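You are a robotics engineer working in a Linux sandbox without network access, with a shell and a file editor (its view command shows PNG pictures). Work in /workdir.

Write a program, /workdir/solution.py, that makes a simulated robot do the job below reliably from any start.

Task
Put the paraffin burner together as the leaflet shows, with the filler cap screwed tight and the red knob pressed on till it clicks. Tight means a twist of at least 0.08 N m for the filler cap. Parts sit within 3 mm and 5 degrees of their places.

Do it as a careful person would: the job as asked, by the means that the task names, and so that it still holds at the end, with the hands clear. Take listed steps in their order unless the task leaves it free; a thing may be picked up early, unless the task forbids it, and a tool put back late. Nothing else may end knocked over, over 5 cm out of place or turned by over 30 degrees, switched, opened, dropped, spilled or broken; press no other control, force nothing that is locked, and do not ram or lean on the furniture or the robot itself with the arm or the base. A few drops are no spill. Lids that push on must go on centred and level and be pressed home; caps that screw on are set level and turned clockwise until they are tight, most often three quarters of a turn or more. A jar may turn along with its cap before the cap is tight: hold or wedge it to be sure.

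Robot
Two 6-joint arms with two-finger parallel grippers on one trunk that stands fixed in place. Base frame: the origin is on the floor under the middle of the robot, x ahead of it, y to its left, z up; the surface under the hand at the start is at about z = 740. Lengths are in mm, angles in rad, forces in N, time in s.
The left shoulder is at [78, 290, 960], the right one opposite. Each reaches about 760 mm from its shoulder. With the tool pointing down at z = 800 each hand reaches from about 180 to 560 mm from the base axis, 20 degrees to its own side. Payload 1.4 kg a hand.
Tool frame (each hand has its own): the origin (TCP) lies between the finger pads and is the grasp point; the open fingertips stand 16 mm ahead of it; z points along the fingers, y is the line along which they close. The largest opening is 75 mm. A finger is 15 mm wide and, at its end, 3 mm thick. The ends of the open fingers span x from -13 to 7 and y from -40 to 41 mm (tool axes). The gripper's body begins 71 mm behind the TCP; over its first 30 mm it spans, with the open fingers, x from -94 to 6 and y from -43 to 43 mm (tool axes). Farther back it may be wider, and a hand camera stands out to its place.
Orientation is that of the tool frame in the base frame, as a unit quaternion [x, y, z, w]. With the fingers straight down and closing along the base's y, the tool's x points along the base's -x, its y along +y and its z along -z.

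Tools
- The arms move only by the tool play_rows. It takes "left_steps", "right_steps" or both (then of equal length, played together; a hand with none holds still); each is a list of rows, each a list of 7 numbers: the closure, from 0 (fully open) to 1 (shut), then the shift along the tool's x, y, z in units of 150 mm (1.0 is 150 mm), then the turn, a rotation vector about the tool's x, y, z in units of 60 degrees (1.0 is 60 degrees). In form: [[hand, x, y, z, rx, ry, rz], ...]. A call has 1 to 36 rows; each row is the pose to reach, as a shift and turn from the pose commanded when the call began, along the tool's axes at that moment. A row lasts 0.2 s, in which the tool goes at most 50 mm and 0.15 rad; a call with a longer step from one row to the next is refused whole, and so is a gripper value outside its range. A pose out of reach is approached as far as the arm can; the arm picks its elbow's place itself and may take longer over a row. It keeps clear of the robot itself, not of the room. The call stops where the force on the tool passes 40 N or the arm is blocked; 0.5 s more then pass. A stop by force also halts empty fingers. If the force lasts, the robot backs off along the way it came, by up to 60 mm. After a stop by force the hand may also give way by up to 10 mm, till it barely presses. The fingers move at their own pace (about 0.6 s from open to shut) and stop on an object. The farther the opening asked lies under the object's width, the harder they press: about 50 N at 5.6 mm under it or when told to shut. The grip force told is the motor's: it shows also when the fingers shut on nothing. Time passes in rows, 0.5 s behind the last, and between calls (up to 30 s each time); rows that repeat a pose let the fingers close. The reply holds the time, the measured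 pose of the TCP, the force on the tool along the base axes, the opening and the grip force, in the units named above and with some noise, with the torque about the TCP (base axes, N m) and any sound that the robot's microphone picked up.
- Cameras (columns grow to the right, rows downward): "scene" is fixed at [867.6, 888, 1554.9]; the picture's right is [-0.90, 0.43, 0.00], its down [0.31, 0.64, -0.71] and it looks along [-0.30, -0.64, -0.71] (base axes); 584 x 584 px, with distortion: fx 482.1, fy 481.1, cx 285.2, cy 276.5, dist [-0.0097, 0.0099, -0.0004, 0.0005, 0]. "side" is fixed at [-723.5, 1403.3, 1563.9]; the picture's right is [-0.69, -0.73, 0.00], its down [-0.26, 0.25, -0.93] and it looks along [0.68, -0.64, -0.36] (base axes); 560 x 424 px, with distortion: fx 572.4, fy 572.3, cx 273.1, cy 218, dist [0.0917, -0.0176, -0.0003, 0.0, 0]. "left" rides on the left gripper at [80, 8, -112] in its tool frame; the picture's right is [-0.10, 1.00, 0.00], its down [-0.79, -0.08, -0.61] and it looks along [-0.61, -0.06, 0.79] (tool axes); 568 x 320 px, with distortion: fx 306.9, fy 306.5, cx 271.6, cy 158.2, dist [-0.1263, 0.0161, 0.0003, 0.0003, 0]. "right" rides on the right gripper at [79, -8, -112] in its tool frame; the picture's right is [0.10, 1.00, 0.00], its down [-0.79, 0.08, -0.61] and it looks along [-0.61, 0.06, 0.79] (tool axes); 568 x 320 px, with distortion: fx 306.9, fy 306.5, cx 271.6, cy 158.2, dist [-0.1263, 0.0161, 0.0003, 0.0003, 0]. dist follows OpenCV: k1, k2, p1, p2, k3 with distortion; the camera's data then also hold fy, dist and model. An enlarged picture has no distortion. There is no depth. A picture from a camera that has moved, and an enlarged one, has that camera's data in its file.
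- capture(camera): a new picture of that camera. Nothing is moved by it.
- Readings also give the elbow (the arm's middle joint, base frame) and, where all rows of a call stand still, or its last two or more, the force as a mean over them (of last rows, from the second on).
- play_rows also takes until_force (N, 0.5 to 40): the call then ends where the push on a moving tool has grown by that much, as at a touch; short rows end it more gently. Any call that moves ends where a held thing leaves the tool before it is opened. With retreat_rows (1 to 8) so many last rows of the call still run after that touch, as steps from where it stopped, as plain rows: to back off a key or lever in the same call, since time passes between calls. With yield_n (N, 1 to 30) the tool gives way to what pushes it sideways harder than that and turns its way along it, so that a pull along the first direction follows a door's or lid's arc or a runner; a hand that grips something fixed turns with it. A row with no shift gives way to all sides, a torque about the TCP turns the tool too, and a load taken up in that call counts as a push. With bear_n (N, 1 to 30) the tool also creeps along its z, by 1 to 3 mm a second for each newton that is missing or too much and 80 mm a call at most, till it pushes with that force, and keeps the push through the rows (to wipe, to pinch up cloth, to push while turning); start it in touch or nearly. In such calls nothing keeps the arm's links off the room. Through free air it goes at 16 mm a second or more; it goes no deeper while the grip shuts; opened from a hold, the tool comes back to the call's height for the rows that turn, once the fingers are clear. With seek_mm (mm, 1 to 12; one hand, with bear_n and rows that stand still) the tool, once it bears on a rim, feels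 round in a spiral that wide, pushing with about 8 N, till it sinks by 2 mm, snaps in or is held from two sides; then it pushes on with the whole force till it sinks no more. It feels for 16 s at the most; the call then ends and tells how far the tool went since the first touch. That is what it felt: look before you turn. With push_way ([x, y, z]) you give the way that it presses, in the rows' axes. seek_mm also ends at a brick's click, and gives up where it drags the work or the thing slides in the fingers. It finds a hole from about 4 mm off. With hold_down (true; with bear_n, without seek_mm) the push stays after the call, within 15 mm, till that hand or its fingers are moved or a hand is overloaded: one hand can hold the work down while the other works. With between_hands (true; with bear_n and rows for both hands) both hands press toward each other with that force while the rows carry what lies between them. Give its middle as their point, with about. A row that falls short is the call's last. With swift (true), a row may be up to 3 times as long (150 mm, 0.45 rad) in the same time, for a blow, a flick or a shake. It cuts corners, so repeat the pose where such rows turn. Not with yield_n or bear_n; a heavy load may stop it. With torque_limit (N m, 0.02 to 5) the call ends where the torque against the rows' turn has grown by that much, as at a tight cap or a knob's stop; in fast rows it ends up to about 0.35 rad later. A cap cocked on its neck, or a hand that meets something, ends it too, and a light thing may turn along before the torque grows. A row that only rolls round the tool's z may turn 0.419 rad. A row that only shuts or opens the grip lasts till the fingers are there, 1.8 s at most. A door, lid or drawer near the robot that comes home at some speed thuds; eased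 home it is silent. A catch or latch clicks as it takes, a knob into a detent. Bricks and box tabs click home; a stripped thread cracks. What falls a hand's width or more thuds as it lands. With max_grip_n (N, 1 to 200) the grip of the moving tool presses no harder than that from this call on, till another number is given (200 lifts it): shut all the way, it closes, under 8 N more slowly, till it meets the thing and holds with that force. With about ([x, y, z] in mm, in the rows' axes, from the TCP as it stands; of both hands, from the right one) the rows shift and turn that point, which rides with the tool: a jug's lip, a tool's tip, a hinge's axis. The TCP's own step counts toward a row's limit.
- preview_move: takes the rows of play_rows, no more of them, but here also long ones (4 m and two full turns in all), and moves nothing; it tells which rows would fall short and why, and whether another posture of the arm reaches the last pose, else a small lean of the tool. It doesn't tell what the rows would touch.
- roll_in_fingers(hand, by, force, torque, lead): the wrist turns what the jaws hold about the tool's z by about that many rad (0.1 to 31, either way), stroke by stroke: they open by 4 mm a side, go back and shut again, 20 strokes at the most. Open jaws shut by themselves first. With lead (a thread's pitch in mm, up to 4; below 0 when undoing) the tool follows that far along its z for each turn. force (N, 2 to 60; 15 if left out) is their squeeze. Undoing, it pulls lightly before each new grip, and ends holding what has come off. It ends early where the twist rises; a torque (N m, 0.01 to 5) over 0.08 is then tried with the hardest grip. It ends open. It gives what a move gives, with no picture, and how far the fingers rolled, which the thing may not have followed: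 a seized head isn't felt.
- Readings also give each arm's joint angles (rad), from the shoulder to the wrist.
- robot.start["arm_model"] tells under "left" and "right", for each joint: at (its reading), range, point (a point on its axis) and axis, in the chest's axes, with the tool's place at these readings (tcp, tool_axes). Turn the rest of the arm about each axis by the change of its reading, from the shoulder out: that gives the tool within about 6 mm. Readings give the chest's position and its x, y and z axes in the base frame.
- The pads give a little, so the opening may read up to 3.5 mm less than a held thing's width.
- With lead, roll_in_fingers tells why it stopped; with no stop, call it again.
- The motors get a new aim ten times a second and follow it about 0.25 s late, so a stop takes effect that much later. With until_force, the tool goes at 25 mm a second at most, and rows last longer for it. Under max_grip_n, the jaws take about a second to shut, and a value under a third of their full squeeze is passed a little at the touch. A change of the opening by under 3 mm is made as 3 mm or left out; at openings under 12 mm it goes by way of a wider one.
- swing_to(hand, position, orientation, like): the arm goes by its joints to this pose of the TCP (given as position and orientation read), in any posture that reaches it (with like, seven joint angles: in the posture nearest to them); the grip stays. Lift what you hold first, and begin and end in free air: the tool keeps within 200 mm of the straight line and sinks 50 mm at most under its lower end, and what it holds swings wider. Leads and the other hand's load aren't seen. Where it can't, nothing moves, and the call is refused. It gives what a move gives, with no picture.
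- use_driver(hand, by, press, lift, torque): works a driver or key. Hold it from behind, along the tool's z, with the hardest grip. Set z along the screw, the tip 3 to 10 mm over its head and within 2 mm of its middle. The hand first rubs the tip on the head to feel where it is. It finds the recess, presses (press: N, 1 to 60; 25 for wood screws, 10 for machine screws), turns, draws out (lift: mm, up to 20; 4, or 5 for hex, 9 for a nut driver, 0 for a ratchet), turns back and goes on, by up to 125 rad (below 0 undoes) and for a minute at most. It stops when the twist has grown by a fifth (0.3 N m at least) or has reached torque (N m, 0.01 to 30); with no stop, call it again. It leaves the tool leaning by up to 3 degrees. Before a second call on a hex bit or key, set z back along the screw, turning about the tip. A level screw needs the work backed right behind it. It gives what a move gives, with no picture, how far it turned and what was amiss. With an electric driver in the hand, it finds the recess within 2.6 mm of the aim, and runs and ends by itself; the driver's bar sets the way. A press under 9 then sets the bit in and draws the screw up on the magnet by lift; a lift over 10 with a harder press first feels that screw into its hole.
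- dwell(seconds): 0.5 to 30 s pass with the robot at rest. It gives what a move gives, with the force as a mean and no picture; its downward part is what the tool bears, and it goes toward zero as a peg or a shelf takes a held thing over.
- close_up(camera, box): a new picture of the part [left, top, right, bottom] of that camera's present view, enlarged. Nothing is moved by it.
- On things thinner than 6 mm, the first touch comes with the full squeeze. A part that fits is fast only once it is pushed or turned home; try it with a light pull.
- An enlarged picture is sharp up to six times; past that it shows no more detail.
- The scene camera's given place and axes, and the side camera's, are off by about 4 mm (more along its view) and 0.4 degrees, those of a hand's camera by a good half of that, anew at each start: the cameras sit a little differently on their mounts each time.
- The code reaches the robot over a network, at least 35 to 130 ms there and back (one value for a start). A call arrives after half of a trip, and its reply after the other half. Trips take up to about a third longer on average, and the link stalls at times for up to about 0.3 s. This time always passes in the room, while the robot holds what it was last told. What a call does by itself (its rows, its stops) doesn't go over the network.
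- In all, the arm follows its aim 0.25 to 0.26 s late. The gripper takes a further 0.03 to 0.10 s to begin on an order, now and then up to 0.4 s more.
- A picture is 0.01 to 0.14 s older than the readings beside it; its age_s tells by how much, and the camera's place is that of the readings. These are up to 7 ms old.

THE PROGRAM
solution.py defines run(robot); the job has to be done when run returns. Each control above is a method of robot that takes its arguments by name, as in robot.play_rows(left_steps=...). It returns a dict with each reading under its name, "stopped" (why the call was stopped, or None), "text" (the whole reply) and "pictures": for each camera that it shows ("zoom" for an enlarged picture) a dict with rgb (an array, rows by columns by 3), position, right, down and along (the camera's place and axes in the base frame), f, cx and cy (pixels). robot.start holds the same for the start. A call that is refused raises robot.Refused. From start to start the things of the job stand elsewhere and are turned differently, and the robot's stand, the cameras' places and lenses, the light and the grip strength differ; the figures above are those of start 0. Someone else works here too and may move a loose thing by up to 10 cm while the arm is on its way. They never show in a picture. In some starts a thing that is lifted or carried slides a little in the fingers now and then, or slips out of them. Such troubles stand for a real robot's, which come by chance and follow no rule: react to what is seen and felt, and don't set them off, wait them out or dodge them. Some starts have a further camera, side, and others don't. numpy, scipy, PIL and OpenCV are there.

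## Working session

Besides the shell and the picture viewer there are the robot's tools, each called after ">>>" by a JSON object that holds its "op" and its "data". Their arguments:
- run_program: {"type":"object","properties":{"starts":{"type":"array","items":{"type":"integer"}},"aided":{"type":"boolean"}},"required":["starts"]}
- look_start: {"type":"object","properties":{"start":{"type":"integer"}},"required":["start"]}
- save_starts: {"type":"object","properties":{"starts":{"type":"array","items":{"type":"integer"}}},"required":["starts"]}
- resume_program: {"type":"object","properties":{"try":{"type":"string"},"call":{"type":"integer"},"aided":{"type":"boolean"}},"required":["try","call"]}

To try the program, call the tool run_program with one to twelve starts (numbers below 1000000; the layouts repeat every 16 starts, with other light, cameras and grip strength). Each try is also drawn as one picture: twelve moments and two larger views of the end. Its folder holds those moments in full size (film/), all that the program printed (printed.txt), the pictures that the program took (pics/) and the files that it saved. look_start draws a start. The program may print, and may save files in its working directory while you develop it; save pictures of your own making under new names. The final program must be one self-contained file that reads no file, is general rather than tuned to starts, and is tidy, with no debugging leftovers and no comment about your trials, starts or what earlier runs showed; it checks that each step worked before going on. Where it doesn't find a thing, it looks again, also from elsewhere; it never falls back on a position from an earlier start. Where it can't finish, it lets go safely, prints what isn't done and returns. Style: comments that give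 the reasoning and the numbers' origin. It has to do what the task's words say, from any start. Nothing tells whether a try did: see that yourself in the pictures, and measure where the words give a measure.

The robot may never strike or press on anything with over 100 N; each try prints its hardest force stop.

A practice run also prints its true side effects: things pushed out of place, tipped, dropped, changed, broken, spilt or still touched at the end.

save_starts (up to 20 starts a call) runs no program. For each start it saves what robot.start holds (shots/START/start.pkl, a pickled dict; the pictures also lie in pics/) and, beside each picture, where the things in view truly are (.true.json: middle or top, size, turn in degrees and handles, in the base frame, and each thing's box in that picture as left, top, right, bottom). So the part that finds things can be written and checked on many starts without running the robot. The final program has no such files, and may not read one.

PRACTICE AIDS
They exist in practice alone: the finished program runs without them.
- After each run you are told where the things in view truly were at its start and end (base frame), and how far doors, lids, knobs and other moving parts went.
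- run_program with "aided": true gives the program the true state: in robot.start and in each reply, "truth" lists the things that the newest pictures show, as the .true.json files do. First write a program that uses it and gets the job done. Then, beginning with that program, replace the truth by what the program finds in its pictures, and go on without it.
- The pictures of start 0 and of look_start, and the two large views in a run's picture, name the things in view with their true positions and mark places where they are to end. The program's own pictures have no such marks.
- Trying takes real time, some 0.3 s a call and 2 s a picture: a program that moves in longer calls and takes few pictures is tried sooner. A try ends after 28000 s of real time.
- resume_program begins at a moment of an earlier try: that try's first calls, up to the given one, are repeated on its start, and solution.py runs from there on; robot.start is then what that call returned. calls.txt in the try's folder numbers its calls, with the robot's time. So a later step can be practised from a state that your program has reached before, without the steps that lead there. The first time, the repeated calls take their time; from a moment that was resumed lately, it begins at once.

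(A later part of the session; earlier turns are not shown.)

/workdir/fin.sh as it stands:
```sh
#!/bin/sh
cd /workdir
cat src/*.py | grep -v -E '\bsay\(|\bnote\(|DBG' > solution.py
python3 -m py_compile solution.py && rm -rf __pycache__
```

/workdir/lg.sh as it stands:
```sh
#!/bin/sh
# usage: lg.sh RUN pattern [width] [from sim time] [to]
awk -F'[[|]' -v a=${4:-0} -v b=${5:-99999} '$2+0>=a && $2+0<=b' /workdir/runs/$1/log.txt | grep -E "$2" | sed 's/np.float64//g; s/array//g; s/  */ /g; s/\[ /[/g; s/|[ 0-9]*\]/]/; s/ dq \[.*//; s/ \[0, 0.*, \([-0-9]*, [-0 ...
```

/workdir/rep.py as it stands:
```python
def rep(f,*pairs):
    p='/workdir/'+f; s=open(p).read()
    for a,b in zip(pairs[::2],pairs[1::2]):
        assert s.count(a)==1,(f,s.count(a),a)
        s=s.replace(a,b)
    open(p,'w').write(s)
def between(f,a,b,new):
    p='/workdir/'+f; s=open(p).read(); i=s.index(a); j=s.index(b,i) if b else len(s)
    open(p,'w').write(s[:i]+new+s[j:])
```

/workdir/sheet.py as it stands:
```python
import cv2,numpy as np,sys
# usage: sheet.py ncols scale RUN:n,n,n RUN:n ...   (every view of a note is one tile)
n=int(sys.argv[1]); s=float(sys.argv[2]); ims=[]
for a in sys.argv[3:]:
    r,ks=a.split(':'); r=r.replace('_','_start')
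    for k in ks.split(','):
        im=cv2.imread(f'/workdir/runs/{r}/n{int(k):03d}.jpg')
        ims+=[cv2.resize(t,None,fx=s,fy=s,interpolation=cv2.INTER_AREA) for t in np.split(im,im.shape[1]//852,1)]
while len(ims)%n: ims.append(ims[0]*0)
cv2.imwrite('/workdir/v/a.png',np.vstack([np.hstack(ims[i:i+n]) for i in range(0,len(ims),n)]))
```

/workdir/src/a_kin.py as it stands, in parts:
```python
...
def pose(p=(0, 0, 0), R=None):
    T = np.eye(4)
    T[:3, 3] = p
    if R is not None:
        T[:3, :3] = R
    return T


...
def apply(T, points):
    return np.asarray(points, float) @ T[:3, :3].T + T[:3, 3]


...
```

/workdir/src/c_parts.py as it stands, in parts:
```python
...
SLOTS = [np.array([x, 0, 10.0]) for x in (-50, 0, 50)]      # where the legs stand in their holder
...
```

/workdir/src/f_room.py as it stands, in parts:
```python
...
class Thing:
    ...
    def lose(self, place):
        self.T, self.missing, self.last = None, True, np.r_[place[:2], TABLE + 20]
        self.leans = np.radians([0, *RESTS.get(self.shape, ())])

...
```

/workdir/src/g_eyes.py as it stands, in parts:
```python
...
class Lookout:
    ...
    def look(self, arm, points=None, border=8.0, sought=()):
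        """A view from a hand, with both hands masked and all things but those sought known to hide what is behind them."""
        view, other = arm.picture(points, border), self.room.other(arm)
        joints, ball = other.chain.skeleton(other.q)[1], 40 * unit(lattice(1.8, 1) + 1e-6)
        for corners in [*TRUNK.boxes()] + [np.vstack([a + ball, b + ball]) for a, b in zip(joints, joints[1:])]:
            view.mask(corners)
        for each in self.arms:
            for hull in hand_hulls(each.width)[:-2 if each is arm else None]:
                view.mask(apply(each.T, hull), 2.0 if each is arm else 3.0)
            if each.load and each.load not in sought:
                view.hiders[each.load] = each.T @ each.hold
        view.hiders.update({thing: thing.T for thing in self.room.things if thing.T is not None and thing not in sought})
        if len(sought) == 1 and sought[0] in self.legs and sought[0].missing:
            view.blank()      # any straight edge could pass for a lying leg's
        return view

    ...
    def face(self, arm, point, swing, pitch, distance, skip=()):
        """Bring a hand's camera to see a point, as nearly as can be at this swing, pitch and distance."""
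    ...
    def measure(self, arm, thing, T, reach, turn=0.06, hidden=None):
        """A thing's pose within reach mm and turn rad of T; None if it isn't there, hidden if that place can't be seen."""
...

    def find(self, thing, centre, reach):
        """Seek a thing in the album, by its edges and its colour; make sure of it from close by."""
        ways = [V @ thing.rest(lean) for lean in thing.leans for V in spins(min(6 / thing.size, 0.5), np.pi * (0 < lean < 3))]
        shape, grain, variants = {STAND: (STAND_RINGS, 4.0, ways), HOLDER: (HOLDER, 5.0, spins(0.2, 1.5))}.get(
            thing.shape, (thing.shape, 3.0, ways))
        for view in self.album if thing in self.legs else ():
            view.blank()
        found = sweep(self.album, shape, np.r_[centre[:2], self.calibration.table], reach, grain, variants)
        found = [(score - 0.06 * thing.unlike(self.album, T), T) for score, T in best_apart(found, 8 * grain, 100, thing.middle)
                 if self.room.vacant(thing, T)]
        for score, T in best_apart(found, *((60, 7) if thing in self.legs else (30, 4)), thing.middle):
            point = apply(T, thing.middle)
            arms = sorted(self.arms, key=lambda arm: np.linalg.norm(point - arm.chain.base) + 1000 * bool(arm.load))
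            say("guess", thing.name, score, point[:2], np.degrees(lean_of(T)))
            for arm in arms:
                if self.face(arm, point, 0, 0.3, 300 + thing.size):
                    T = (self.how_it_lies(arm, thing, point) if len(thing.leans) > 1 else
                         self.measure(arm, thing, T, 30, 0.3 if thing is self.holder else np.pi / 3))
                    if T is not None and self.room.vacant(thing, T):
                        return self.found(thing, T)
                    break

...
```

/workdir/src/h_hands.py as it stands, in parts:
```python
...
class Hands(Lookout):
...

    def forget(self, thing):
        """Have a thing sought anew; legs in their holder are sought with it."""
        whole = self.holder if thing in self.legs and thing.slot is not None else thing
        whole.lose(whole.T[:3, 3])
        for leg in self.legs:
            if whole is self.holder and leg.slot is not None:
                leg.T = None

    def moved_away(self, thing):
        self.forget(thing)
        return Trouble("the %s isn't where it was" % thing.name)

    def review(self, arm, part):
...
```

```bash
cd /workdir && for s in 77 78 79; do echo == $s; ./lg.sh 027_start$s "=====|DROPPED|FOUND|LEFT|TROUBLE|RESULT|SETUP|guess leg |lies|ends|plan|set down|width" 190; done
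```

```text
== 77
[153] guess leg holder 0.25 [470. -210.] -0.0
[379] ===== leg
[379] plan leg 3.29 left 44.0 direct takes 0.93 mounts 1.58 direct 3.29
[431] width 12.0 39.5 [1.5 -0.48 -1.04 0.02 0.17 -0.05]
[434] DROPPED leg []
[478] guess leg 0.06 [446.3 75.01] 90.0
[514] #33 lies leg 0.18 89.5 1.66 [0.18 0.14 0.16 0.18 0.18 0.13] [92, 152, 131, 151, 152, 140]
[548] guess leg 0.08 [458. 66.] 90.0
[583] #34 lies leg 0.17 -0.0 0.57 [0.17 0.09 0.2 0.13 0.15 0.17] [111, 138, 131, 148, 152, 138]
[583] guess leg 0.08 [257. 861.] 90.0
[596] #35 lies leg 0.44 91.25 2.46 [0.18 0.23 0.29 0.09 0.44 0.12] [124, 188, 184, 179, 158, 158]
[596] guess leg 0.04 [194. 873.] 90.0
[606] #36 lies leg 0.5 90.56 2.78 [0.22 0.23 0.42 0.19 0.5 0.23] [119, 175, 185, 168, 158, 171]
[606] guess leg 0.03 [116. -201.] 90.0
[625] #37 lies leg 0.75 89.96 3.4 [0.01 0.08 0.75 0.07 0.72 0.1 ] [30, 89, 37, 96, 37, 78]
[625] guess leg 0.03 [1049. -258.] 90.0
[634] #38 lies leg 0.23 90.34 2.72 [0.04 0.13 0.23 0.07 0.21 0.14] [111, 181, 168, 164, 168, 180]
[634] guess leg 0.03 [113. -432.] 90.0
[643] #39 lies leg 0.43 89.31 3.4 [0. 0.06 0.43 0.12 0.38 0.07] [0, 111, 163, 110, 184, 111]
[643] guess leg 0.03 [113. -342.] 90.0
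[651] #40 lies leg 0.37 90.03 3.4 [0.09 0.1 0.18 0.07 0.37 0.13] [30, 66, 158, 49, 184, 68]
[721] guess leg 0.2 [194. 879.] 90.0
[758] #41 lies leg 0.47 90.61 2.79 [0.26 0.23 0.45 0.18 0.47 0.23] [125, 175, 185, 168, 158, 170]
[758] guess leg 0.1 [257. 861.] 90.0
[767] #42 lies leg 0.47 89.98 2.5 [0.33 0.22 0.39 0.08 0.47 0.14] [128, 188, 184, 181, 158, 158]
[767] guess leg 0.06 [1049. -207.] 90.0
[777] #43 lies leg 0.5 90.19 2.64 [0.05 0.14 0.19 0.06 0.5 0.22] [113, 160, 148, 160, 127, 123]
[777] guess leg 0.05 [740. -570.] 90.0
[782] #44 lies leg 0.39 89.76 2.67 [0.03 0.16 0.04 0.21 0.09 0.39] [124, 181, 165, 163, 170, 181]
[782] guess leg 0.05 [623. 915.] 90.0
[791] #45 lies leg 0.46 89.27 -0.27 [0.07 0.43 0.19 0.46 0.25 0.43] [122, 181, 184, 166, 158, 181]
[797] #46 ends leg [0.46 0.43 0.43] [0.44 0.41]
[797] #47 ends leg [0.44 0.38 0.41] [0.44 0.41]
[797] FOUND (([639.81, 923.84, 747.49]), (89.2664442560702)) []
[797] plan leg inf left -25.0 direct takes inf mounts inf direct inf
[797] TROUBLE leg no hand can bring the leg to its place []
[797] RESULT leg FAILED []
[797] ===== leg
[797] plan leg 4.39 left 52.0 direct takes 0.93 mounts 0.42 direct 4.39
[828] width 12.0 41.9 [0.42 1.71 -0.94 0.2 -0.24 -0. ]
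[831] DROPPED leg [([460.0, -147.0, 820.0], 8), ([477.0, -228.0, 830.0], 25), ([479.0, -257.0, 820.0], 6)]
[873] guess leg 0.02 [489.15 37.92] 90.0
[908] #52 lies leg 0.14 90.54 3.4 [0.11 0.1 0.18 0.14 0.13 0.12] [138, 173, 126, 121, 133, 130]
[908] guess leg 0.0 [678.15 -4.08] 90.0
[919] #53 lies leg 0.0 -0.0 5.0 [0. 0.09 0.12 0.05 0.1 0.17] [0, 70, 70, 88, 70, 144]
[919] guess leg 0.0 [723.15 -187.08] 90.0
[924] #54 lies leg 0.31 90.18 3.4 [0. 0.12 0.2 0.46 0.04 0.31] [0, 115, 145, 71, 82, 183]
[958] guess leg 0.21 [248. 867.] 90.0
[996] #55 lies leg 0.46 89.4 2.36 [0.33 0.22 0.42 0.11 0.46 0.22] [135, 188, 182, 165, 162, 188]
[996] guess leg 0.09 [1046. -225.] 90.0
[1007] #56 lies leg 0.48 90.1 2.46 [0.05 0.12 0.21 0.09 0.48 0.17] [112, 182, 168, 162, 140, 166]
[1007] guess leg 0.05 [731. 798.] -0.0
[1016] #57 lies leg 0.51 89.81 0.44 [0.39 0.49 0.04 0.47 0.51 0.49] [180, 184, 166, 143, 158, 137]
[1024] #58 ends leg [0.51 0.34 0.05] [0.3 0. ]
[1024] #59 ends leg [0.5 0.19 0.06] [0.3 0. ]
[1024] FOUND (([730.83, 826.66, 746.83]), (89.81161468890117)) [([460.0, -147.0, 820.0], 8), ([477.0, -228.0, 830.0], 25), ([479.0, -257.0, 820.0], 6)]
[1024] plan leg inf left -25.0 direct takes inf mounts inf direct inf
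[1024] TROUBLE leg no hand can bring the leg to its place [([460.0, -147.0, 820.0], 8), ([477.0, -228.0, 830.0], 25), ([479.0, -257.0, 820.0], 6)]
[1024] RESULT leg FAILED [([460.0, -147.0, 820.0], 8), ([477.0, -228.0, 830.0], 25), ([479.0, -257.0, 820.0], 6)]
[1024] ===== leg
[1024] plan leg 2.41 right 36.0 direct takes 0.7 mounts 0.44 direct 2.41
[1046] SETUP FAILED the leg isn't where it was
[1084] guess leg holder 0.26 [470.61 -207.9 ] -0.0
[1091] FOUND (([476.7 , -254.83, 819.21]), (-0.0)) [([460.0, -147.0, 820.0], 8), ([477.0, -228.0, 830.0], 25), ([479.0, -257.0, 820.0], 6)]
[1091] RESULT leg ok [([460.0, -147.0, 820.0], 8), ([477.0, -228.0, 830.0], 25), ([479.0, -257.0, 820.0], 6)]
== 78
[146] guess leg holder 0.2 [485. -205.] -0.0
[276] ===== leg
[276] plan leg 3.31 left 44.0 direct takes 0.97 mounts 0.97 direct 3.31
[307] width 11.9 34.4 [0.15 1.15 -1.27 -0.08 0. 0.05]
[318] DROPPED leg [([430.0, -4.0, 747.0], 90)]
[366] guess leg 0.19 [428.61 -4.04] 90.0
[402] #27 lies leg 0.72 90.61 0.05 [0.15 0.65 0.03 0.16 0.72 0. ] [111, 180, 183, 160, 160, 0]
[417] #28 ends leg [0.73 0.46 0.77] [0.65 0.55]
[417] #29 ends leg [0.6 0.37 0.68] [0.65 0.55]
[417] FOUND (([439.23, 0.34, 747.38]), (90.61232286649972)) [([430.0, -4.0, 747.0], 90)]
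[417] plan leg 26.27 left 80.0 relay takes inf mounts inf direct inf
[483] width 11.5 36.8 [-0.49 -1.18 1.28 0.23 0.1 0.16]
[485] set down at [410. -30.] 10.57 inf [-0. 80. 15.]
[550] LEFT [([466.0, -70.0, 747.0], 90)]
[550] RESULT leg ok [([466.0, -70.0, 747.0], 90)]
[550] ===== leg
[550] plan leg 4.52 left 52.0 direct takes 1.01 mounts 0.2 direct 4.52
[590] width 11.9 34.0 [-0.12 -0.27 0.11 -0.09 -0.24 0.11]
[593] DROPPED leg [([466.0, -70.0, 747.0], 90), ([658.0, -227.0, 747.0], 90)]
[637] guess leg 0.29 [453.18 -73.75] 90.0
[672] #40 lies leg 0.34 89.93 -1.52 [0. 0.03 0.33 0.33 0.1 0.34] [0, 180, 115, 121, 121, 116]
[688] #41 ends leg [0.34 0.56 0.22] [0.37 0. ]
[688] #42 ends leg [0.3 0.53 0.25] [0.37 0. ]
[688] FOUND (([452.22, -75. , 746.87]), (89.9256382429844)) [([466.0, -70.0, 747.0], 90), ([658.0, -227.0, 747.0], 90)]
[688] plan leg inf left -25.0 direct takes inf mounts inf direct inf
[688] TROUBLE leg no hand can bring the leg to its place [([466.0, -70.0, 747.0], 90), ([658.0, -227.0, 747.0], 90)]
[688] RESULT leg FAILED [([466.0, -70.0, 747.0], 90), ([658.0, -227.0, 747.0], 90)]
[688] ===== leg
[688] plan leg 4.99 right 52.0 direct takes 0.99 mounts 0.29 direct 4.99
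[728] width 11.9 36.1 [0.26 0.51 0.23 -0.02 -0. -0.4 ]
[732] DROPPED leg [([466.0, -70.0, 747.0], 90), ([658.0, -227.0, 747.0], 90)]
[780] guess leg 0.19 [651.91 -227.99] 90.0
[816] #48 lies leg 0.79 90.56 -1.31 [0.02 0.06 0.79 0.06 0.66 0.19] [116, 180, 168, 163, 171, 177]
[826] #49 ends leg [0.8 0.79 0.85] [0.81 0.56]
[826] #50 ends leg [0.36 0.7 0.63] [0.81 0.56]
[826] FOUND (([654.23, -229.39, 747.32]), (90.55511055663659)) [([466.0, -70.0, 747.0], 90), ([658.0, -227.0, 747.0], 90)]
[826] plan leg inf left -25.0 direct takes inf mounts inf direct inf
[826] TROUBLE leg no hand can bring the leg to its place [([466.0, -70.0, 747.0], 90), ([658.0, -227.0, 747.0], 90)]
[826] RESULT leg FAILED [([466.0, -70.0, 747.0], 90), ([658.0, -227.0, 747.0], 90)]
== 79
[138] guess leg holder 0.24 [520. -220.] -0.0
[291] ===== leg
[291] plan leg 4.71 right 52.0 direct takes 1.06 mounts 0.98 direct 4.71
[331] width 11.9 41.6 [1.04 -0.81 -1.97 -0.11 -0.03 -0.15]
[346] DROPPED leg [([360.0, 7.0, 747.0], 90)]
[394] guess leg 0.21 [364.23 2.98] 90.0
[431] #28 lies leg 0.54 89.26 0.37 [0.15 0.03 0.54 0.12 0.08 0.47] [180, 181, 161, 161, 181, 182]
[446] #29 ends leg [0.55 0.71 0.66] [0.64 0.52]
[446] #30 ends leg [0.47 0.56 0.52] [0.64 0.52]
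[446] FOUND (([369.1 , 6.97, 747.51]), (89.25590330083891)) [([360.0, 7.0, 747.0], 90)]
[446] plan leg 22.87 right 72.0 relay takes inf mounts inf direct inf
[501] width 11.9 31.6 [-0.05 -0.55 2.83 0.04 0.23 0.07]
[503] set down at [380. 0.] 10.03 inf [-0. 72. 0.]
[543] LEFT [([373.0, 0.0, 810.0], 0)]
[543] RESULT leg ok [([373.0, 0.0, 810.0], 0)]
[543] ===== leg
[543] plan leg 8.12 left 68.0 direct takes 0.87 mounts 1.43 direct 8.12
[584] width 11.9 38.5 [2.69 0.26 0.17 0.16 0.13 0.19]
[588] DROPPED leg [([373.0, 0.0, 810.0], 0)]
[630] guess leg 0.06 [604.1 74.27] -0.0
[666] #43 lies leg 0.12 90.11 3.4 [0.06 0.11 0.09 0.1 0.1 0.12] [120, 103, 76, 92, 72, 90]
[666] guess leg 0.04 [358.1 -60.73] -0.0
[674] #44 lies leg 0.12 90.08 2.98 [0.03 0.05 0.11 0.03 0.13 0.12] [176, 126, 176, 168, 149, 162]
[674] guess leg 0.02 [580.1 -291.73] -0.0
[684] #45 lies leg 0.14 89.97 3.4 [0.02 0.1 0.11 0.07 0.14 0.06] [182, 159, 188, 144, 106, 133]
[684] guess leg 0.01 [526.1 86.27] 90.0
[689] #46 lies leg 0.19 89.87 3.4 [0.12 0.08 0.15 0.19 0.08 0.12] [148, 168, 141, 144, 136, 164]
[724] guess leg 0.14 [368. 894.] 90.0
[763] #47 lies leg 0.43 90.1 3.39 [0.09 0.42 0.06 0.4 0.06 0.43] [148, 172, 179, 168, 163, 168]
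[763] guess leg 0.14 [182. 192.] -0.0
[780] #48 lies leg 0.8 89.98 3.4 [0. 0.08 0.8 0. 0.76 0.1 ] [0, 43, 82, 0, 85, 43]
[780] guess leg 0.06 [596. -477.] 90.0
[786] #49 lies leg 0.45 89.9 1.5 [0.04 0.42 0. 0.45 0.04 0.42] [128, 181, 0, 163, 168, 181]
[808] #50 ends leg [0.46 0.46 0.41] [0.44 0.41]
[808] #51 ends leg [0.43 0.41 0.38] [0.44 0.41]
[808] FOUND (([617.15, -463.81, 746.73]), (89.90425757976936)) [([373.0, 0.0, 810.0], 0)]
[808] plan leg inf left -25.0 direct takes inf mounts inf direct inf
[808] TROUBLE leg no hand can bring the leg to its place [([373.0, 0.0, 810.0], 0)]
[808] RESULT leg FAILED [([373.0, 0.0, 810.0], 0)]
[808] ===== leg
[808] plan leg 4.95 left 52.0 direct takes 0.73 mounts 0.28 direct 4.95
[845] width 11.9 40.9 [-0.36 0.62 -0.53 -0.12 -0.13 -0. ]
[848] DROPPED leg [([373.0, 0.0, 810.0], 0)]
[894] guess leg 0.06 [363.24 -32.42] -0.0
[930] #57 lies leg 0.06 0.0 0.26 [0.06 0.03 0.11 0.05 0.13 0.12] [102, 172, 175, 168, 140, 155]
[930] guess leg 0.04 [747.24 57.58] 90.0
[938] #58 lies leg 0.34 90.33 3.4 [0.08 0.07 0.08 0.34 0.08 0.31] [123, 108, 153, 118, 93, 129]
[938] guess leg 0.03 [579.24 -251.42] -0.0
[947] #59 lies leg 0.19 90.26 3.37 [0.03 0.14 0.1 0.1 0.19 0.17] [121, 71, 170, 78, 185, 186]
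[947] guess leg 0.02 [534.24 81.58] 90.0
[952] #60 lies leg 0.15 90.32 3.4 [0.07 0.08 0.13 0.15 0.07 0.12] [172, 139, 159, 139, 60, 180]
[986] guess leg 0.12 [185. 192.] -0.0
[1022] #61 lies leg 0.78 90.12 3.4 [0. 0.11 0.78 0. 0.77 0.13] [0, 51, 83, 0, 86, 59]
[1022] guess leg 0.09 [293. 909.] 90.0
[1038] #62 lies leg 0.46 89.85 3.15 [0.35 0.46 0.25 0.44 0.19 0.46] [113, 168, 184, 168, 158, 168]
[1038] guess leg 0.08 [752. 81.] 90.0
[1050] #63 lies leg 0.81 90.11 3.4 [0.1 0.68 0.09 0.81 0. 0.32] [57, 47, 148, 40, 0, 119]
[1050] guess leg 0.07 [584. -462.] 90.0
[1057] #64 lies leg 0.43 89.89 2.95 [0.11 0.19 0.04 0.43 0.03 0.17] [127, 181, 166, 161, 166, 180]
[1057] guess leg 0.03 [1070. -198.] 90.0
[1064] #65 lies leg 0.2 90.29 2.31 [0.04 0.13 0.18 0.03 0.2 0.15] [108, 180, 168, 163, 168, 180]
[1064] guess leg 0.03 [530. 81.] 90.0
[1069] #66 lies leg 0.18 90.27 3.4 [0.12 0.07 0.14 0.18 0.05 0.13] [145, 175, 146, 143, 87, 149]
[1069] guess leg 0.02 [1025. 36.] 90.0
[1077] #67 lies leg 0.41 90.04 3.02 [0.06 0.17 0.41 0.08 0.17 0.18] [115, 176, 154, 162, 134, 126]
[1150] guess leg 0.12 [752. 81.] 90.0
[1186] #68 lies leg 0.25 90.12 3.4 [0.09 0.71 0.09 0.77 0.04 0.25] [57, 36, 141, 34, 80, 129]
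[1186] guess leg 0.12 [314. 912.] 90.0
[1197] #69 lies leg 0.46 89.76 3.18 [0.14 0.46 0.11 0.44 0.09 0.46] [115, 170, 185, 168, 158, 170]
[1197] guess leg 0.08 [596. -465.] 90.0
[1204] #70 lies leg 0.21 89.92 3.25 [0.14 0.18 0.04 0.21 0.04 0.2 ] [124, 180, 168, 163, 166, 180]
[1204] guess leg 0.08 [503. 84.] 90.0
[1216] #71 lies leg 0.14 89.96 3.4 [0.11 0.08 0.14 0.13 0.11 0.11] [131, 165, 145, 132, 176, 180]
[1216] guess leg 0.05 [254. 915.] 90.0
[1230] #72 lies leg 0.41 0.0 5.0 [0.41 0.41 0.31 0.37 0.3 0.37] [113, 168, 184, 170, 158, 168]
[1230] guess leg 0.05 [794. -471.] 90.0
[1235] #73 lies leg 0.48 0.0 2.53 [0.48 0.18 0. 0.18 0. 0.21] [119, 184, 0, 162, 0, 183]
[1235] guess leg 0.05 [1070. -192.] 90.0
[1241] #74 lies leg 0.2 90.13 2.29 [0.04 0.14 0.19 0.07 0.2 0.18] [110, 180, 168, 163, 168, 180]
[1319] guess leg 0.14 [755. 81.] 90.0
[1354] #75 lies leg 0.09 89.71 3.4 [0.05 0.71 0.09 0. 0.06 0.68] [57, 31, 137, 0, 82, 34]
[1354] guess leg 0.12 [119. 672.] 90.0
[1370] #76 lies leg 0.47 89.83 1.89 [0.21 0.1 0.44 0. 0.47 0.08] [133, 180, 180, 0, 160, 163]
[1370] guess leg 0.12 [314. 912.] 90.0
[1380] #77 lies leg 0.46 89.98 3.17 [0.14 0.46 0.13 0.46 0.09 0.46] [115, 172, 185, 168, 158, 170]
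[1380] guess leg 0.09 [632. -465.] 90.0
[1388] #78 lies leg 0.22 0.0 1.86 [0.22 0.2 0.05 0.19 0.02 0.19] [133, 181, 168, 163, 165, 180]
[1388] guess leg 0.08 [122. 735.] 90.0
[1399] #79 lies leg 0.42 89.39 2.21 [0.17 0.07 0.17 0. 0.42 0.11] [125, 181, 183, 0, 160, 160]
[1399] guess leg 0.08 [527. 81.] 90.0
[1416] #80 lies leg 0.17 89.85 3.4 [0.09 0.09 0.13 0.17 0.05 0.1 ] [176, 161, 139, 147, 71, 176]
[1416] guess leg 0.07 [1028. 15.] 90.0
[1422] #81 lies leg 0.2 89.8 3.4 [0. 0.13 0.15 0.09 0.18 0.2 ] [0, 94, 64, 68, 73, 43]
[1422] FOUND None [([373.0, 0.0, 810.0], 0)]
[1422] RESULT leg FAILED [([373.0, 0.0, 810.0], 0)]
```

```bash
cd /workdir && grep -H "slipped out\|left the tool\|leaves the tool\|has left" runs/*/log.txt runs/*/printed.txt 2>/dev/null | cut -c1-200 | head -60; echo; for r in runs/0{19,20,21,25,26}_*; do echo -n "$r $(tail -1 $r/printed.txt | cut -c1-50) $(grep -c . $r/printed.txt) | "; done
```

```text
runs/015_start32/log.txt:[  638| 691]   REPLY left ['stopped in row 22 (left hand): the held thing left the tool; the commanded pose is now the measured one']
runs/015_start32/log.txt:[  638| 691] stroke 112.36 stopped in row 22 (left hand): the held thing left the tool; the commanded pose is now the measured one z [19.26  1.74 -2.36] M [-0.02, 0.01, -0.03]
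runs/015_start39/log.txt:[  541| 563]   REPLY left ['stopped in row 13 (left hand): the held thing left the tool; the commanded pose is now the measured one']
runs/015_start39/log.txt:[  541| 563] stroke 61.47 stopped in row 13 (left hand): the held thing left the tool; the commanded pose is now the measured one z [17.5  -6.01  6.11] M [-0.01, -0.09, 0.04] 
runs/015_start39/log.txt:[  564| 580]   REPLY left ['stopped in row 21 (left hand): the held thing left the tool; the commanded pose is now the measured one']
runs/015_start39/log.txt:[  564| 580] stroke 111.77 stopped in row 21 (left hand): the held thing left the tool; the commanded pose is now the measured one z [  6.14 -12.41   4.1 ] M [-0.05, -0.06, -0
runs/015_start39/log.txt:[  585| 597]   REPLY left ['stopped in row 19 (left hand): the held thing left the tool; the commanded pose is now the measured one']
runs/015_start39/log.txt:[  585| 597] stroke 101.61 stopped in row 19 (left hand): the held thing left the tool; the commanded pose is now the measured one z [  0.21 -10.85   2.04] M [0.02, 0.2, -0.1]
runs/015_start42/log.txt:[  573| 618]   REPLY left ['stopped in row 36 (left hand): the held thing left the tool; the commanded pose is now the measured one']
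runs/015_start42/log.txt:[  573| 618] stroke 196.63 stopped in row 36 (left hand): the held thing left the tool; the commanded pose is now the measured one z [-7.96 26.18  5.23] M [0.04, -0.04, -0.05]
runs/021_start120/log.txt:[ 2269|2525  318]   REPLY left ['stopped in row 6 (left hand): the held thing left the tool; the commanded pose is now the measured one']
runs/021_start120/log.txt:[ 2269|2525  318] TROUBLE pot stand the left arm was stopped on its way: stopped in row 6 (left hand): the held thing left the tool; the commanded pose is now the measured on
runs/021_start120/log.txt:[ 2269|2525  318] TROUBLE pot stand the pot stand slipped out of the fingers
runs/021_start123/log.txt:[  864|1098  189]   REPLY left ['stopped in row 16 (left hand): the held thing left the tool; the commanded pose is now the measured one']
runs/021_start123/log.txt:[  864|1098  189] TROUBLE wick the left arm was stopped on its way: stopped in row 16 (left hand): the held thing left the tool; the commanded pose is now the measured one
runs/021_start123/log.txt:[  864|1098  189] TROUBLE wick the wick slipped out of the fingers
runs/022_start45/log.txt:[  437| 301   50]   REPLY right ['stopped in row 6 (right hand): the held thing left the tool; the commanded pose is now the measured one']
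runs/026_start144/log.txt:[  853|1534  194]   REPLY left ['stopped in row 7 (left hand): the held thing left the tool; the commanded pose is now the measured one']
runs/026_start144/log.txt:[  853|1534  194] TROUBLE wick the left arm was stopped on its way: stopped in row 7 (left hand): the held thing left the tool; the commanded pose is now the measured one
runs/026_start144/log.txt:[  853|1534  194] TROUBLE wick the wick slipped out of the fingers
runs/026_start151/log.txt:[  973|1558  188]   REPLY left ['stopped in row 5 (left hand): the held thing left the tool; the commanded pose is now the measured one']
runs/026_start151/log.txt:[  973|1558  188] TROUBLE collar the left arm was stopped on its way: stopped in row 5 (left hand): the held thing left the tool; the commanded pose is now the measured one
runs/026_start151/log.txt:[  973|1558  188] TROUBLE collar the collar slipped out of the fingers
runs/021_start120/printed.txt:At the pot stand: the left arm was stopped on its way: stopped in row 6 (left hand): the held thing left the tool; the commanded pose is now the measured one.
runs/021_start120/printed.txt:At the pot stand: the pot stand slipped out of the fingers.
runs/021_start123/printed.txt:At the wick: the left arm was stopped on its way: stopped in row 16 (left hand): the held thing left the tool; the commanded pose is now the measured one.
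runs/021_start123/printed.txt:At the wick: the wick slipped out of the fingers.
runs/026_start144/printed.txt:At the wick: the left arm was stopped on its way: stopped in row 7 (left hand): the held thing left the tool; the commanded pose is now the measured one.
runs/026_start144/printed.txt:At the wick: the wick slipped out of the fingers.
runs/026_start151/printed.txt:At the collar: the left arm was stopped on its way: stopped in row 5 (left hand): the held thing left the tool; the commanded pose is now the measured one.
runs/026_start151/printed.txt:At the collar: the collar slipped out of the fingers.

runs/019_start101 The burner is put together. 1 | runs/019_start105 dev time limit 6 | runs/019_start97 The burner is put together. 12 | runs/019_start99 The burner is put together. 8 | runs/020_start67  0 | runs/020_start68  0 | runs/020_start74  0 | runs/020_start76  0 | runs/021_start112 The burner is put together. 2 | runs/021_start114 The burner is put together. 1 | runs/021_start116 The burner is put together. 3 | runs/021_start118 The burner is put together. 1 | runs/021_start119 The burner is put together. 1 | runs/021_start120 The burner is put together. 4 | runs/021_start122 The burner is put together. 1 | runs/021_start123 The burner is put together. 3 | runs/025_start124 The burner is put together. 1 | runs/025_start125 The burner is put together. 1 | runs/025_start126 The burner is put together. 1 | runs/025_start127 The burner is put together. 2 | runs/025_start129 The burner is put together. 1 | runs/025_start131 The burner is put together. 2 | runs/025_start133 The burner is put together. 9 | runs/025_start137 Not in place: collar, narrow tube, wide tube, jack 10 | runs/026_start135 The burner is put together. 2 | runs/026_start138 The burner is put together.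 2 | runs/026_start139 The burner is put together. 1 | runs/026_start141 The burner is put together. 1 | runs/026_start144 The burner is put together. 3 | runs/026_start146 The burner is put together. 2 | runs/026_start148 The burner is put together. 1 | runs/026_start149 The burner is put together. 2 | runs/026_start150 The burner is put together. 1 | runs/026_start151 The burner is put together. 3 | runs/026_start152 The burner is put together. 1 | runs/026_start153 The burner is put together. 2 | 
```

```bash
cd /workdir && python3 sheet.py 3 0.6 027_77:45,57 027_79:49 027_78:40,48,27
```

```text
(no output)
```

View /workdir/v/a.png

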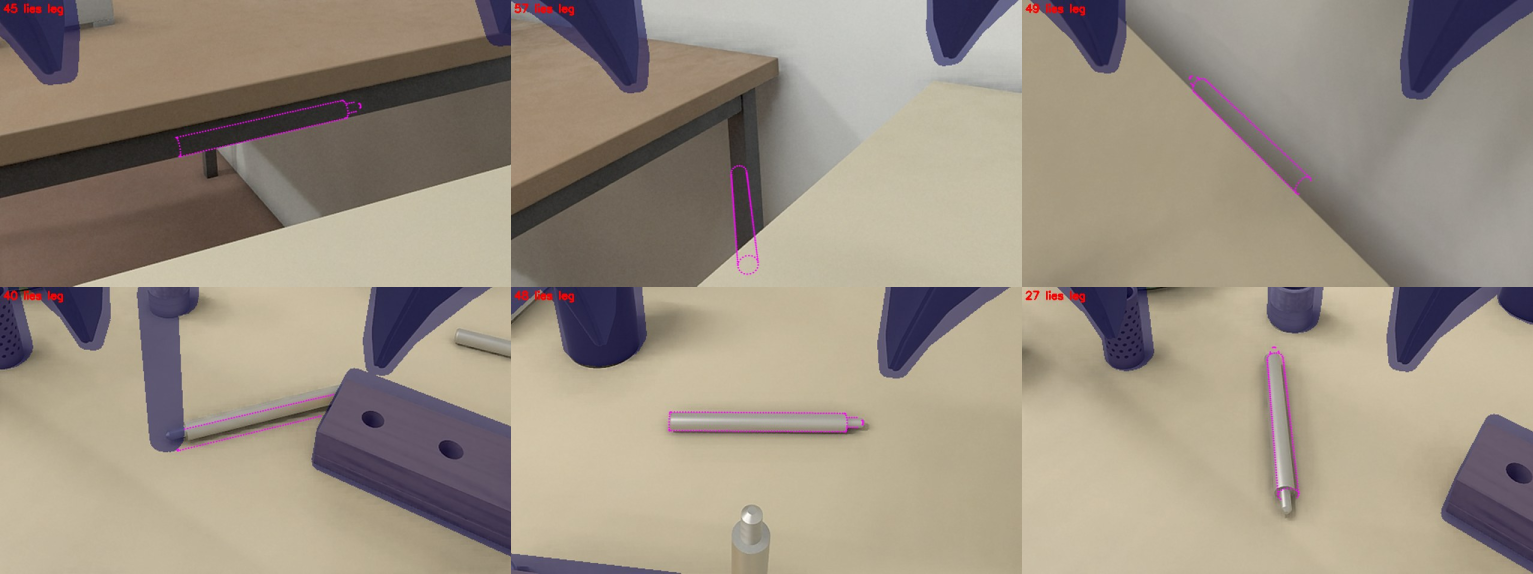

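```bash
cd /workdir && ./lg.sh 027_start78 "." 200 440 551; echo; ./lg.sh 027_start79 "load|  at|settle" 200 503 545; grep -n "" runs/027_start78/calls.txt | awk -F'[ :]+' '{print}' | sed -n '1,3p' | cut -c1-200
```

```text
[443] #31 see leg 0.54 111 -0.81 [6.79 -0.62 -0.04] 10
[443] grasp miss [10.3 3.17 -57.44 0.13 -0.39 1.45]
[447] settle [-0.54 0.53 -1.06] lag [0.85 0.71 -6.26 3.7 1.13 0.14]
[450] settle [0.94 -0.19 2.12] lag [1.05 2.7 -1.04 -0.27 0.32 1.62]
[450] #32 see leg 0.55 105 -1.27 [-4.46 -1.1 5.4 ] 5
[450] grasp miss [-4.59 -2.64 3.35 0.11 -0.04 -0.1 ]
[454] settle [-0.28 1. -1.5 ] lag [2.16 0.3 -6.91 3.2 -0.68 -1.57]
[457] settle [-1.35 0.39 -1.74] lag [-0.15 -0.41 -9.06 3.46 -3.39 2.3 ]
[460] settle [2.15 -1.37 2.96] lag [0.62 3.39 0.68 2.47 -0.55 0.51]
[463] settle [0.75 -0.69 1.8 ] lag [-0.11 -1.34 8.29 -6.87 -2.36 -0.13]
[467] settle [1.16 -0.77 1.83] lag [1.28 -0.1 6.58 -4.16 1.4 -2.69]
[467] #33 see leg 0.65 108 -1.21 [-2.04 -2.02 1.13] 5
[467] grasp miss [-3.23 -1.46 -0.41 0.12 0.35 -0.16]
[470] settle [-1.69 1.14 -3.48] lag [1.23 -3.55 -7.4 2.81 -1.22 -1.74]
[473] settle [0.7 -1.05 2.28] lag [-0.11 -1.33 5.16 -5.03 -0.47 -0.11]
[476] settle [-0.19 0.35 -1.75] lag [0.91 -5.5 -0.05 0.1 -1.4 -0.44]
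[476] #34 see leg 0.71 111 -1.29 [1.21 0.69 -0.49] 5
[476] grasp miss [0.72 0.07 2.9 -0.11 0.7 -0.02]
[480] settle [-0.18 0.35 -0.77] lag [1.98 -1.98 -5.58 4.02 1.78 2.9 ]
[483] width 11.5 36.8 [-0.49 -1.18 1.28 0.23 0.1 0.16]
[485] set down at [410. -30.] 10.57 inf [-0. 80. 15.]
[511] #35 load leg 0.39 220 0.34 [4.82 -0.28 0.89 -0.06 -1.43 0.08]
[515] settle [-2.4 2.55 -3.03] lag [-1.92 -4.67 -4.99 -10.35 -5.04 -0.94]
[518] settle [1.21 -2.62 2.66] lag [0.55 -1.63 -1.86 -8.68 4.6 -1.32]
[521] settle [-0.17 0.06 -0.34] lag [-0.08 -1.91 -1.58 -15.95 2.6 0.03]
[521] at [-0.18 -0.03 11.66] tilt [0.19 -0.11] push 0 F [1.6 -1.6 -2.8]
[522] at [0.46 0.16 9.7 ] tilt [0.09 -0.06] push 0 F [-0.1 -0.6 0.9]
[523] at [0.56 0.24 8.36] tilt [-0.02 -0.02] push 0 F [-0.3 0.1 0.6]
[524] at [1.43 0.48 8.43] tilt [-0.23 0.07] push 0 F [-0.6 0.1 0.1]
[524] at [4.78 -0.66 8.14] tilt [-1.29 0.51] push 0 F [-0.5 0.5 0.8]
[532] at [0.88 0.08 8.29] tilt [-0.38 0.16] push 0.5 F [-0.7 0. -0.8]
[539] at [0.73 -0.09 8.2 ] tilt [-0.12 0.16] push 1 F [-0.4 -0.1 0.7]
[546] at [0.27 0.28 7.73] tilt [-0.25 0.03] push 2 F [-0.4 0.6 0.2]
[549] REPLY left ['heard: thud']
[550] LEFT [([466.0, -70.0, 747.0], 90)]
[550] RESULT leg ok [([466.0, -70.0, 747.0], 90)]
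[550] ===== leg
[550] plan leg 4.52 left 52.0 direct takes 1.01 mounts 0.2 direct 4.52

[525] #37 load leg 0.72 208 0.82 [-2.63 0.09 -3.06 -0.1 1.36 0.03]
[528] settle [-1.92 -0.4 -1.68] lag [-0.9 -0.28 -3.66 -17.03 -2.66 1.13]
[532] settle [1.09 1.04 1.04] lag [5.4 -2.01 -2.25 -11.45 8.38 -1.76]
[535] settle [-0.81 -0.29 -0.97] lag [0.8 -1.88 -2.84 -17.33 0.29 -2.05]
[535] at [-0.79 0.34 11.03] tilt [0.21 -0.05] push 0 F [-0.8 0.4 -0.7]
[536] at [0.61 0.93 7.6 ] tilt [-0.02 0.16] push 0 F [-0.3 0.3 2.9]
[537] at [1.47 0.34 5.57] tilt [-0.3 0.09] push 0 F [-0.1 -0.6 0.9]
[537] at [1.51 -0.19 2.98] tilt [-0.3 0.06] push 0 F [-1.8 -0.4 2.1]
[538] at [1.32 0.22 1.07] tilt [-0.25 0.09] push 0 F [-1.4 -0.6 1.1]
[539] at [1.54 0.22 1.09] tilt [-0.36 0.09] push 0 F [-0.2 1.1 -0.3]
[540] at [4.25 0.41 1.07] tilt [-1.05 0.1 ] push 0 F [-0.5 -0.5 0.5]
1:1 0.4 s capture
2:2 3.3 s close_up
3:3 6.1 s swing_to
```

```bash
cd /workdir && python3 - <<'E'
from rep import *
rep('src/g_eyes.py',
'''    def find(self, thing, centre, reach):
        """Seek a thing in the album, by its edges and its colour; make sure of it from close by."""
''', '''    def find_in_holder(self, leg):
        """Whether a missing leg stands in a slot that was thought empty: one that slips as it is drawn out drops back."""
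        for slot in SLOTS if self.holder.T is not None else ():
            T = self.holder.T @ pose(slot)
            arm = min(self.arms, key=lambda arm: np.linalg.norm(T[:3, 3] - arm.chain.base))
            if (not any(each.slot is slot for each in self.legs) and self.face(arm, apply(T, leg.grip), 0, 0.4, 290)
                    and self.measure(arm, leg, T, 8) is not None):
                leg.T, leg.slot, leg.missing, leg.fallen = T, slot, False, False
                return True
        return False

    def find(self, thing, centre, reach):
        """Seek a thing in the album, by its edges and its colour; make sure of it from close by."""
        if thing in self.legs and self.find_in_holder(thing):
            return
''',
'''        if len(sought) == 1 and sought[0] in self.legs and sought[0].missing:
''', '''        if len(sought) == 1 and sought[0] in self.legs and sought[0].missing:
''')
between('src/h_hands.py', '    def forget(self, thing):', '    def moved_away', '''    def forget(self, thing):
        """Have a thing sought anew; a leg in the holder may have been moved alone or with it."""
        if thing is self.holder or thing in self.legs and thing.slot is not None:
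            self.holder.lose(self.holder.T[:3, 3])
        if thing is not self.holder:
            thing.lose(thing.T[:3, 3])
            thing.slot = None
        for leg in self.legs:
            if self.holder.missing and leg.slot is not None:
                leg.T = None

''')
E
ls exp; cat exp/fall*.py 2>/dev/null | head -60
```

```text
al.py
alb.py
base.py
calfit.py
calfit2.py
calfit3.py
calfit4.py
calfit5.py
calfit6.py
caltest.py
caltest2.py
cham.py
dbg.py
dr.py
e1.py
e10.py
e11.py
e12.py
e13.py
e2.py
e3.py
e4.py
e5.py
e6.py
e7.py
e8.py
e9.py
ends.py
ends2.py
ends3.py
fake.py
fake2.py
feas.py
legsweep.py
legsweep2.py
maps.py
mottle.py
old
old_hands.py
r2.py
r3.py
rematch.py
restore.py
ridge.py
under.py
vote.py
```

```bash
cd /workdir && cat exp/fake2.py; cat exp/feas.py | head -40
```

```text
# dry run of the recovery: one part lies somewhere
import sys
args=sys.argv[1:]; sys.argv=['x','']+args[1:]
s=open('/workdir/exp/fake.py').read(); exec(s[:s.index("L=pickle.load")])
L=pickle.load(open('/workdir/layouts.pkl','rb'))
a,b=map(int,args[0].split('-'))
for seed in range(a,b):
    r=np.random.default_rng(seed); n=int(r.integers(16)); t0=time.time(); job=Fake(Robot(n)); job.true={t['name']:tpose(t) for t in L[n]}; OUT.clear()
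    lg=[np.array(t['centre']) for t in L[n] if 'leg' in t['name'] and 'hold' not in t['name']]
    if 'leg holder' not in job.true and lg: job.true['leg holder']=pose([*np.mean(lg,0)[:2],740],yawed(heading_of(lg[-1]-lg[0])))
    job.calibrate(); job.search(); k=seed%11; part=job.parts[k]
    for p in job.parts[:k]: job.tank.shape+=p.shape.at(*p.seat); p.T,p.done,p.placed,p.slot=None,True,True,None
    home=part.T[:3,3]; part.lose(home); part.slot=None; part.last=None; lean=r.choice(part.leans[1:])
    while True:
        u=r.uniform(); p=home*(1-u)+u*job.tank.T[:3,3]+r.normal(0,60,3); T=pose([*p[:2],740],yawed(r.uniform(0,6.3)))@part.rest(lean)
        if job.room.vacant(part,T): break
    job.found(part,T); tr=0
    try:
      for _ in range(12):
        try: job.step(part)
        except Trouble as e: say('TROUBLE',part.name,e); tr+=1+2*('no hand' in str(e))
        if part.placed or tr>2: break
    except SystemExit: pass
    if not part.placed and part.T is not None:
        names=['fence','floor','trunk']+[t.name for t in job.room.things if t.T is not None and t is not part]
        d=job.room.distances(part.outline(part.T),0,[part]).min(1); OUT.append(str([(a,int(b)) for a,b in zip(names,d) if b<60 and a!='floor']))
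        OUT.append(str([(int(np.linalg.norm(p[:2]-a.chain.base[:2])),int(np.degrees(wrap(facing(part.T)-a.bearing(p),np.pi)))) for a in job.arms]))
    print(seed,'L%d'%n,part.name,int(np.degrees(lean)),p[:2].astype(int),'ok' if part.placed else 'FAILED','%.0fs'%(time.time()-t0),' |'.join(' '.join(l.split()) for l in ''.join(OUT).split('\n')).replace(part.name+' ','').replace('(direct inf) ',''),flush=True)
import sys
sys.argv=['x','']
s=open('/workdir/exp/fake.py').read(); exec(s[:s.index("L=pickle.load")])
job=Fake(Robot(0)); job.room.claim(np.array([[800,700,0],[800,-400,0],[200,700,0.]])); arm=job.arms[0]; body=hand_balls(50)
for h in (13,48):
  print('grip height',h)
  for r in (300,400,500,600,680):
    row=[]
    for sw in (-120,-100,-80,-45,0,45,80,100,120):
        ok=[p for p in range(-70,80,5) if job.room.risk(arm,(lambda G:[G,raised(G,25)]+[backed(G,d) for d in (12,25,40,55)])(pinch(np.r_[arm.chain.base[:2]+around(r,-20),740+h],np.radians(sw-20),np.radians(p),h>25)),body)<12]
        row.append('%4d:%s'%(sw,'%3d..%3d'%(ok[0],ok[-1]) if ok else '   -    '))
    print(r,*row)
```

```bash
cd /workdir && export OMP_NUM_THREADS=1 && (timeout 560 python3 exp/fake2.py 0-55 > /tmp/f2a.txt 2>&1 & timeout 560 python3 exp/fake2.py 55-110 > /tmp/f2b.txt 2>&1; wait); cat /tmp/f2a.txt /tmp/f2b.txt | grep -c " ok "; cat /tmp/f2a.txt /tmp/f2b.txt | grep -v " ok " | cut -c1-260
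```

```text
29
10 L12 leg 90 [ 493 -121] FAILED 1s  |inf l-25 !no hand can bring the to its place
13 L14 wick 180 [641 270] FAILED 9s  |inf l-25 !no hand can bring the to its place
17 L11 jacket 90 [591 -64] FAILED 3s  |inf l-25 !no hand can bring the to its place
59 L12 narrow tube 90 [670  92] FAILED 3s  |inf l-25 !no hand can bring the to its place
63 L7 leg 90 [510  12] FAILED 1s  |inf l-25 !no hand can bring the to its place
68 L7 wick 90 [ 673 -100] FAILED 2s  |inf l-25 !no hand can bring the to its place
```

```bash
cd /workdir && ./fin.sh && grep -c "" solution.py && grep -n -E "say|note\(|DBG" solution.py; cp solution.py final_v1.py; sed -e 's/for _ in range(12):/for _ in range(1):/' -e 's/try: job.step(part)/try: job.plan([part]); part.placed=True/' -e 's/if not part.placed and part.T is not None:/part.T=T\n    if not part.placed:/' exp/fake2.py > exp/fake3.py; export OMP_NUM_THREADS=1; nohup nice python3 exp/fake3.py 0-220 > /tmp/f3.txt 2>&1 &
```

```text
2066
27:    """A step didn't work out; the text says why. A part is given up when the weights of its troubles pass 10."""
```

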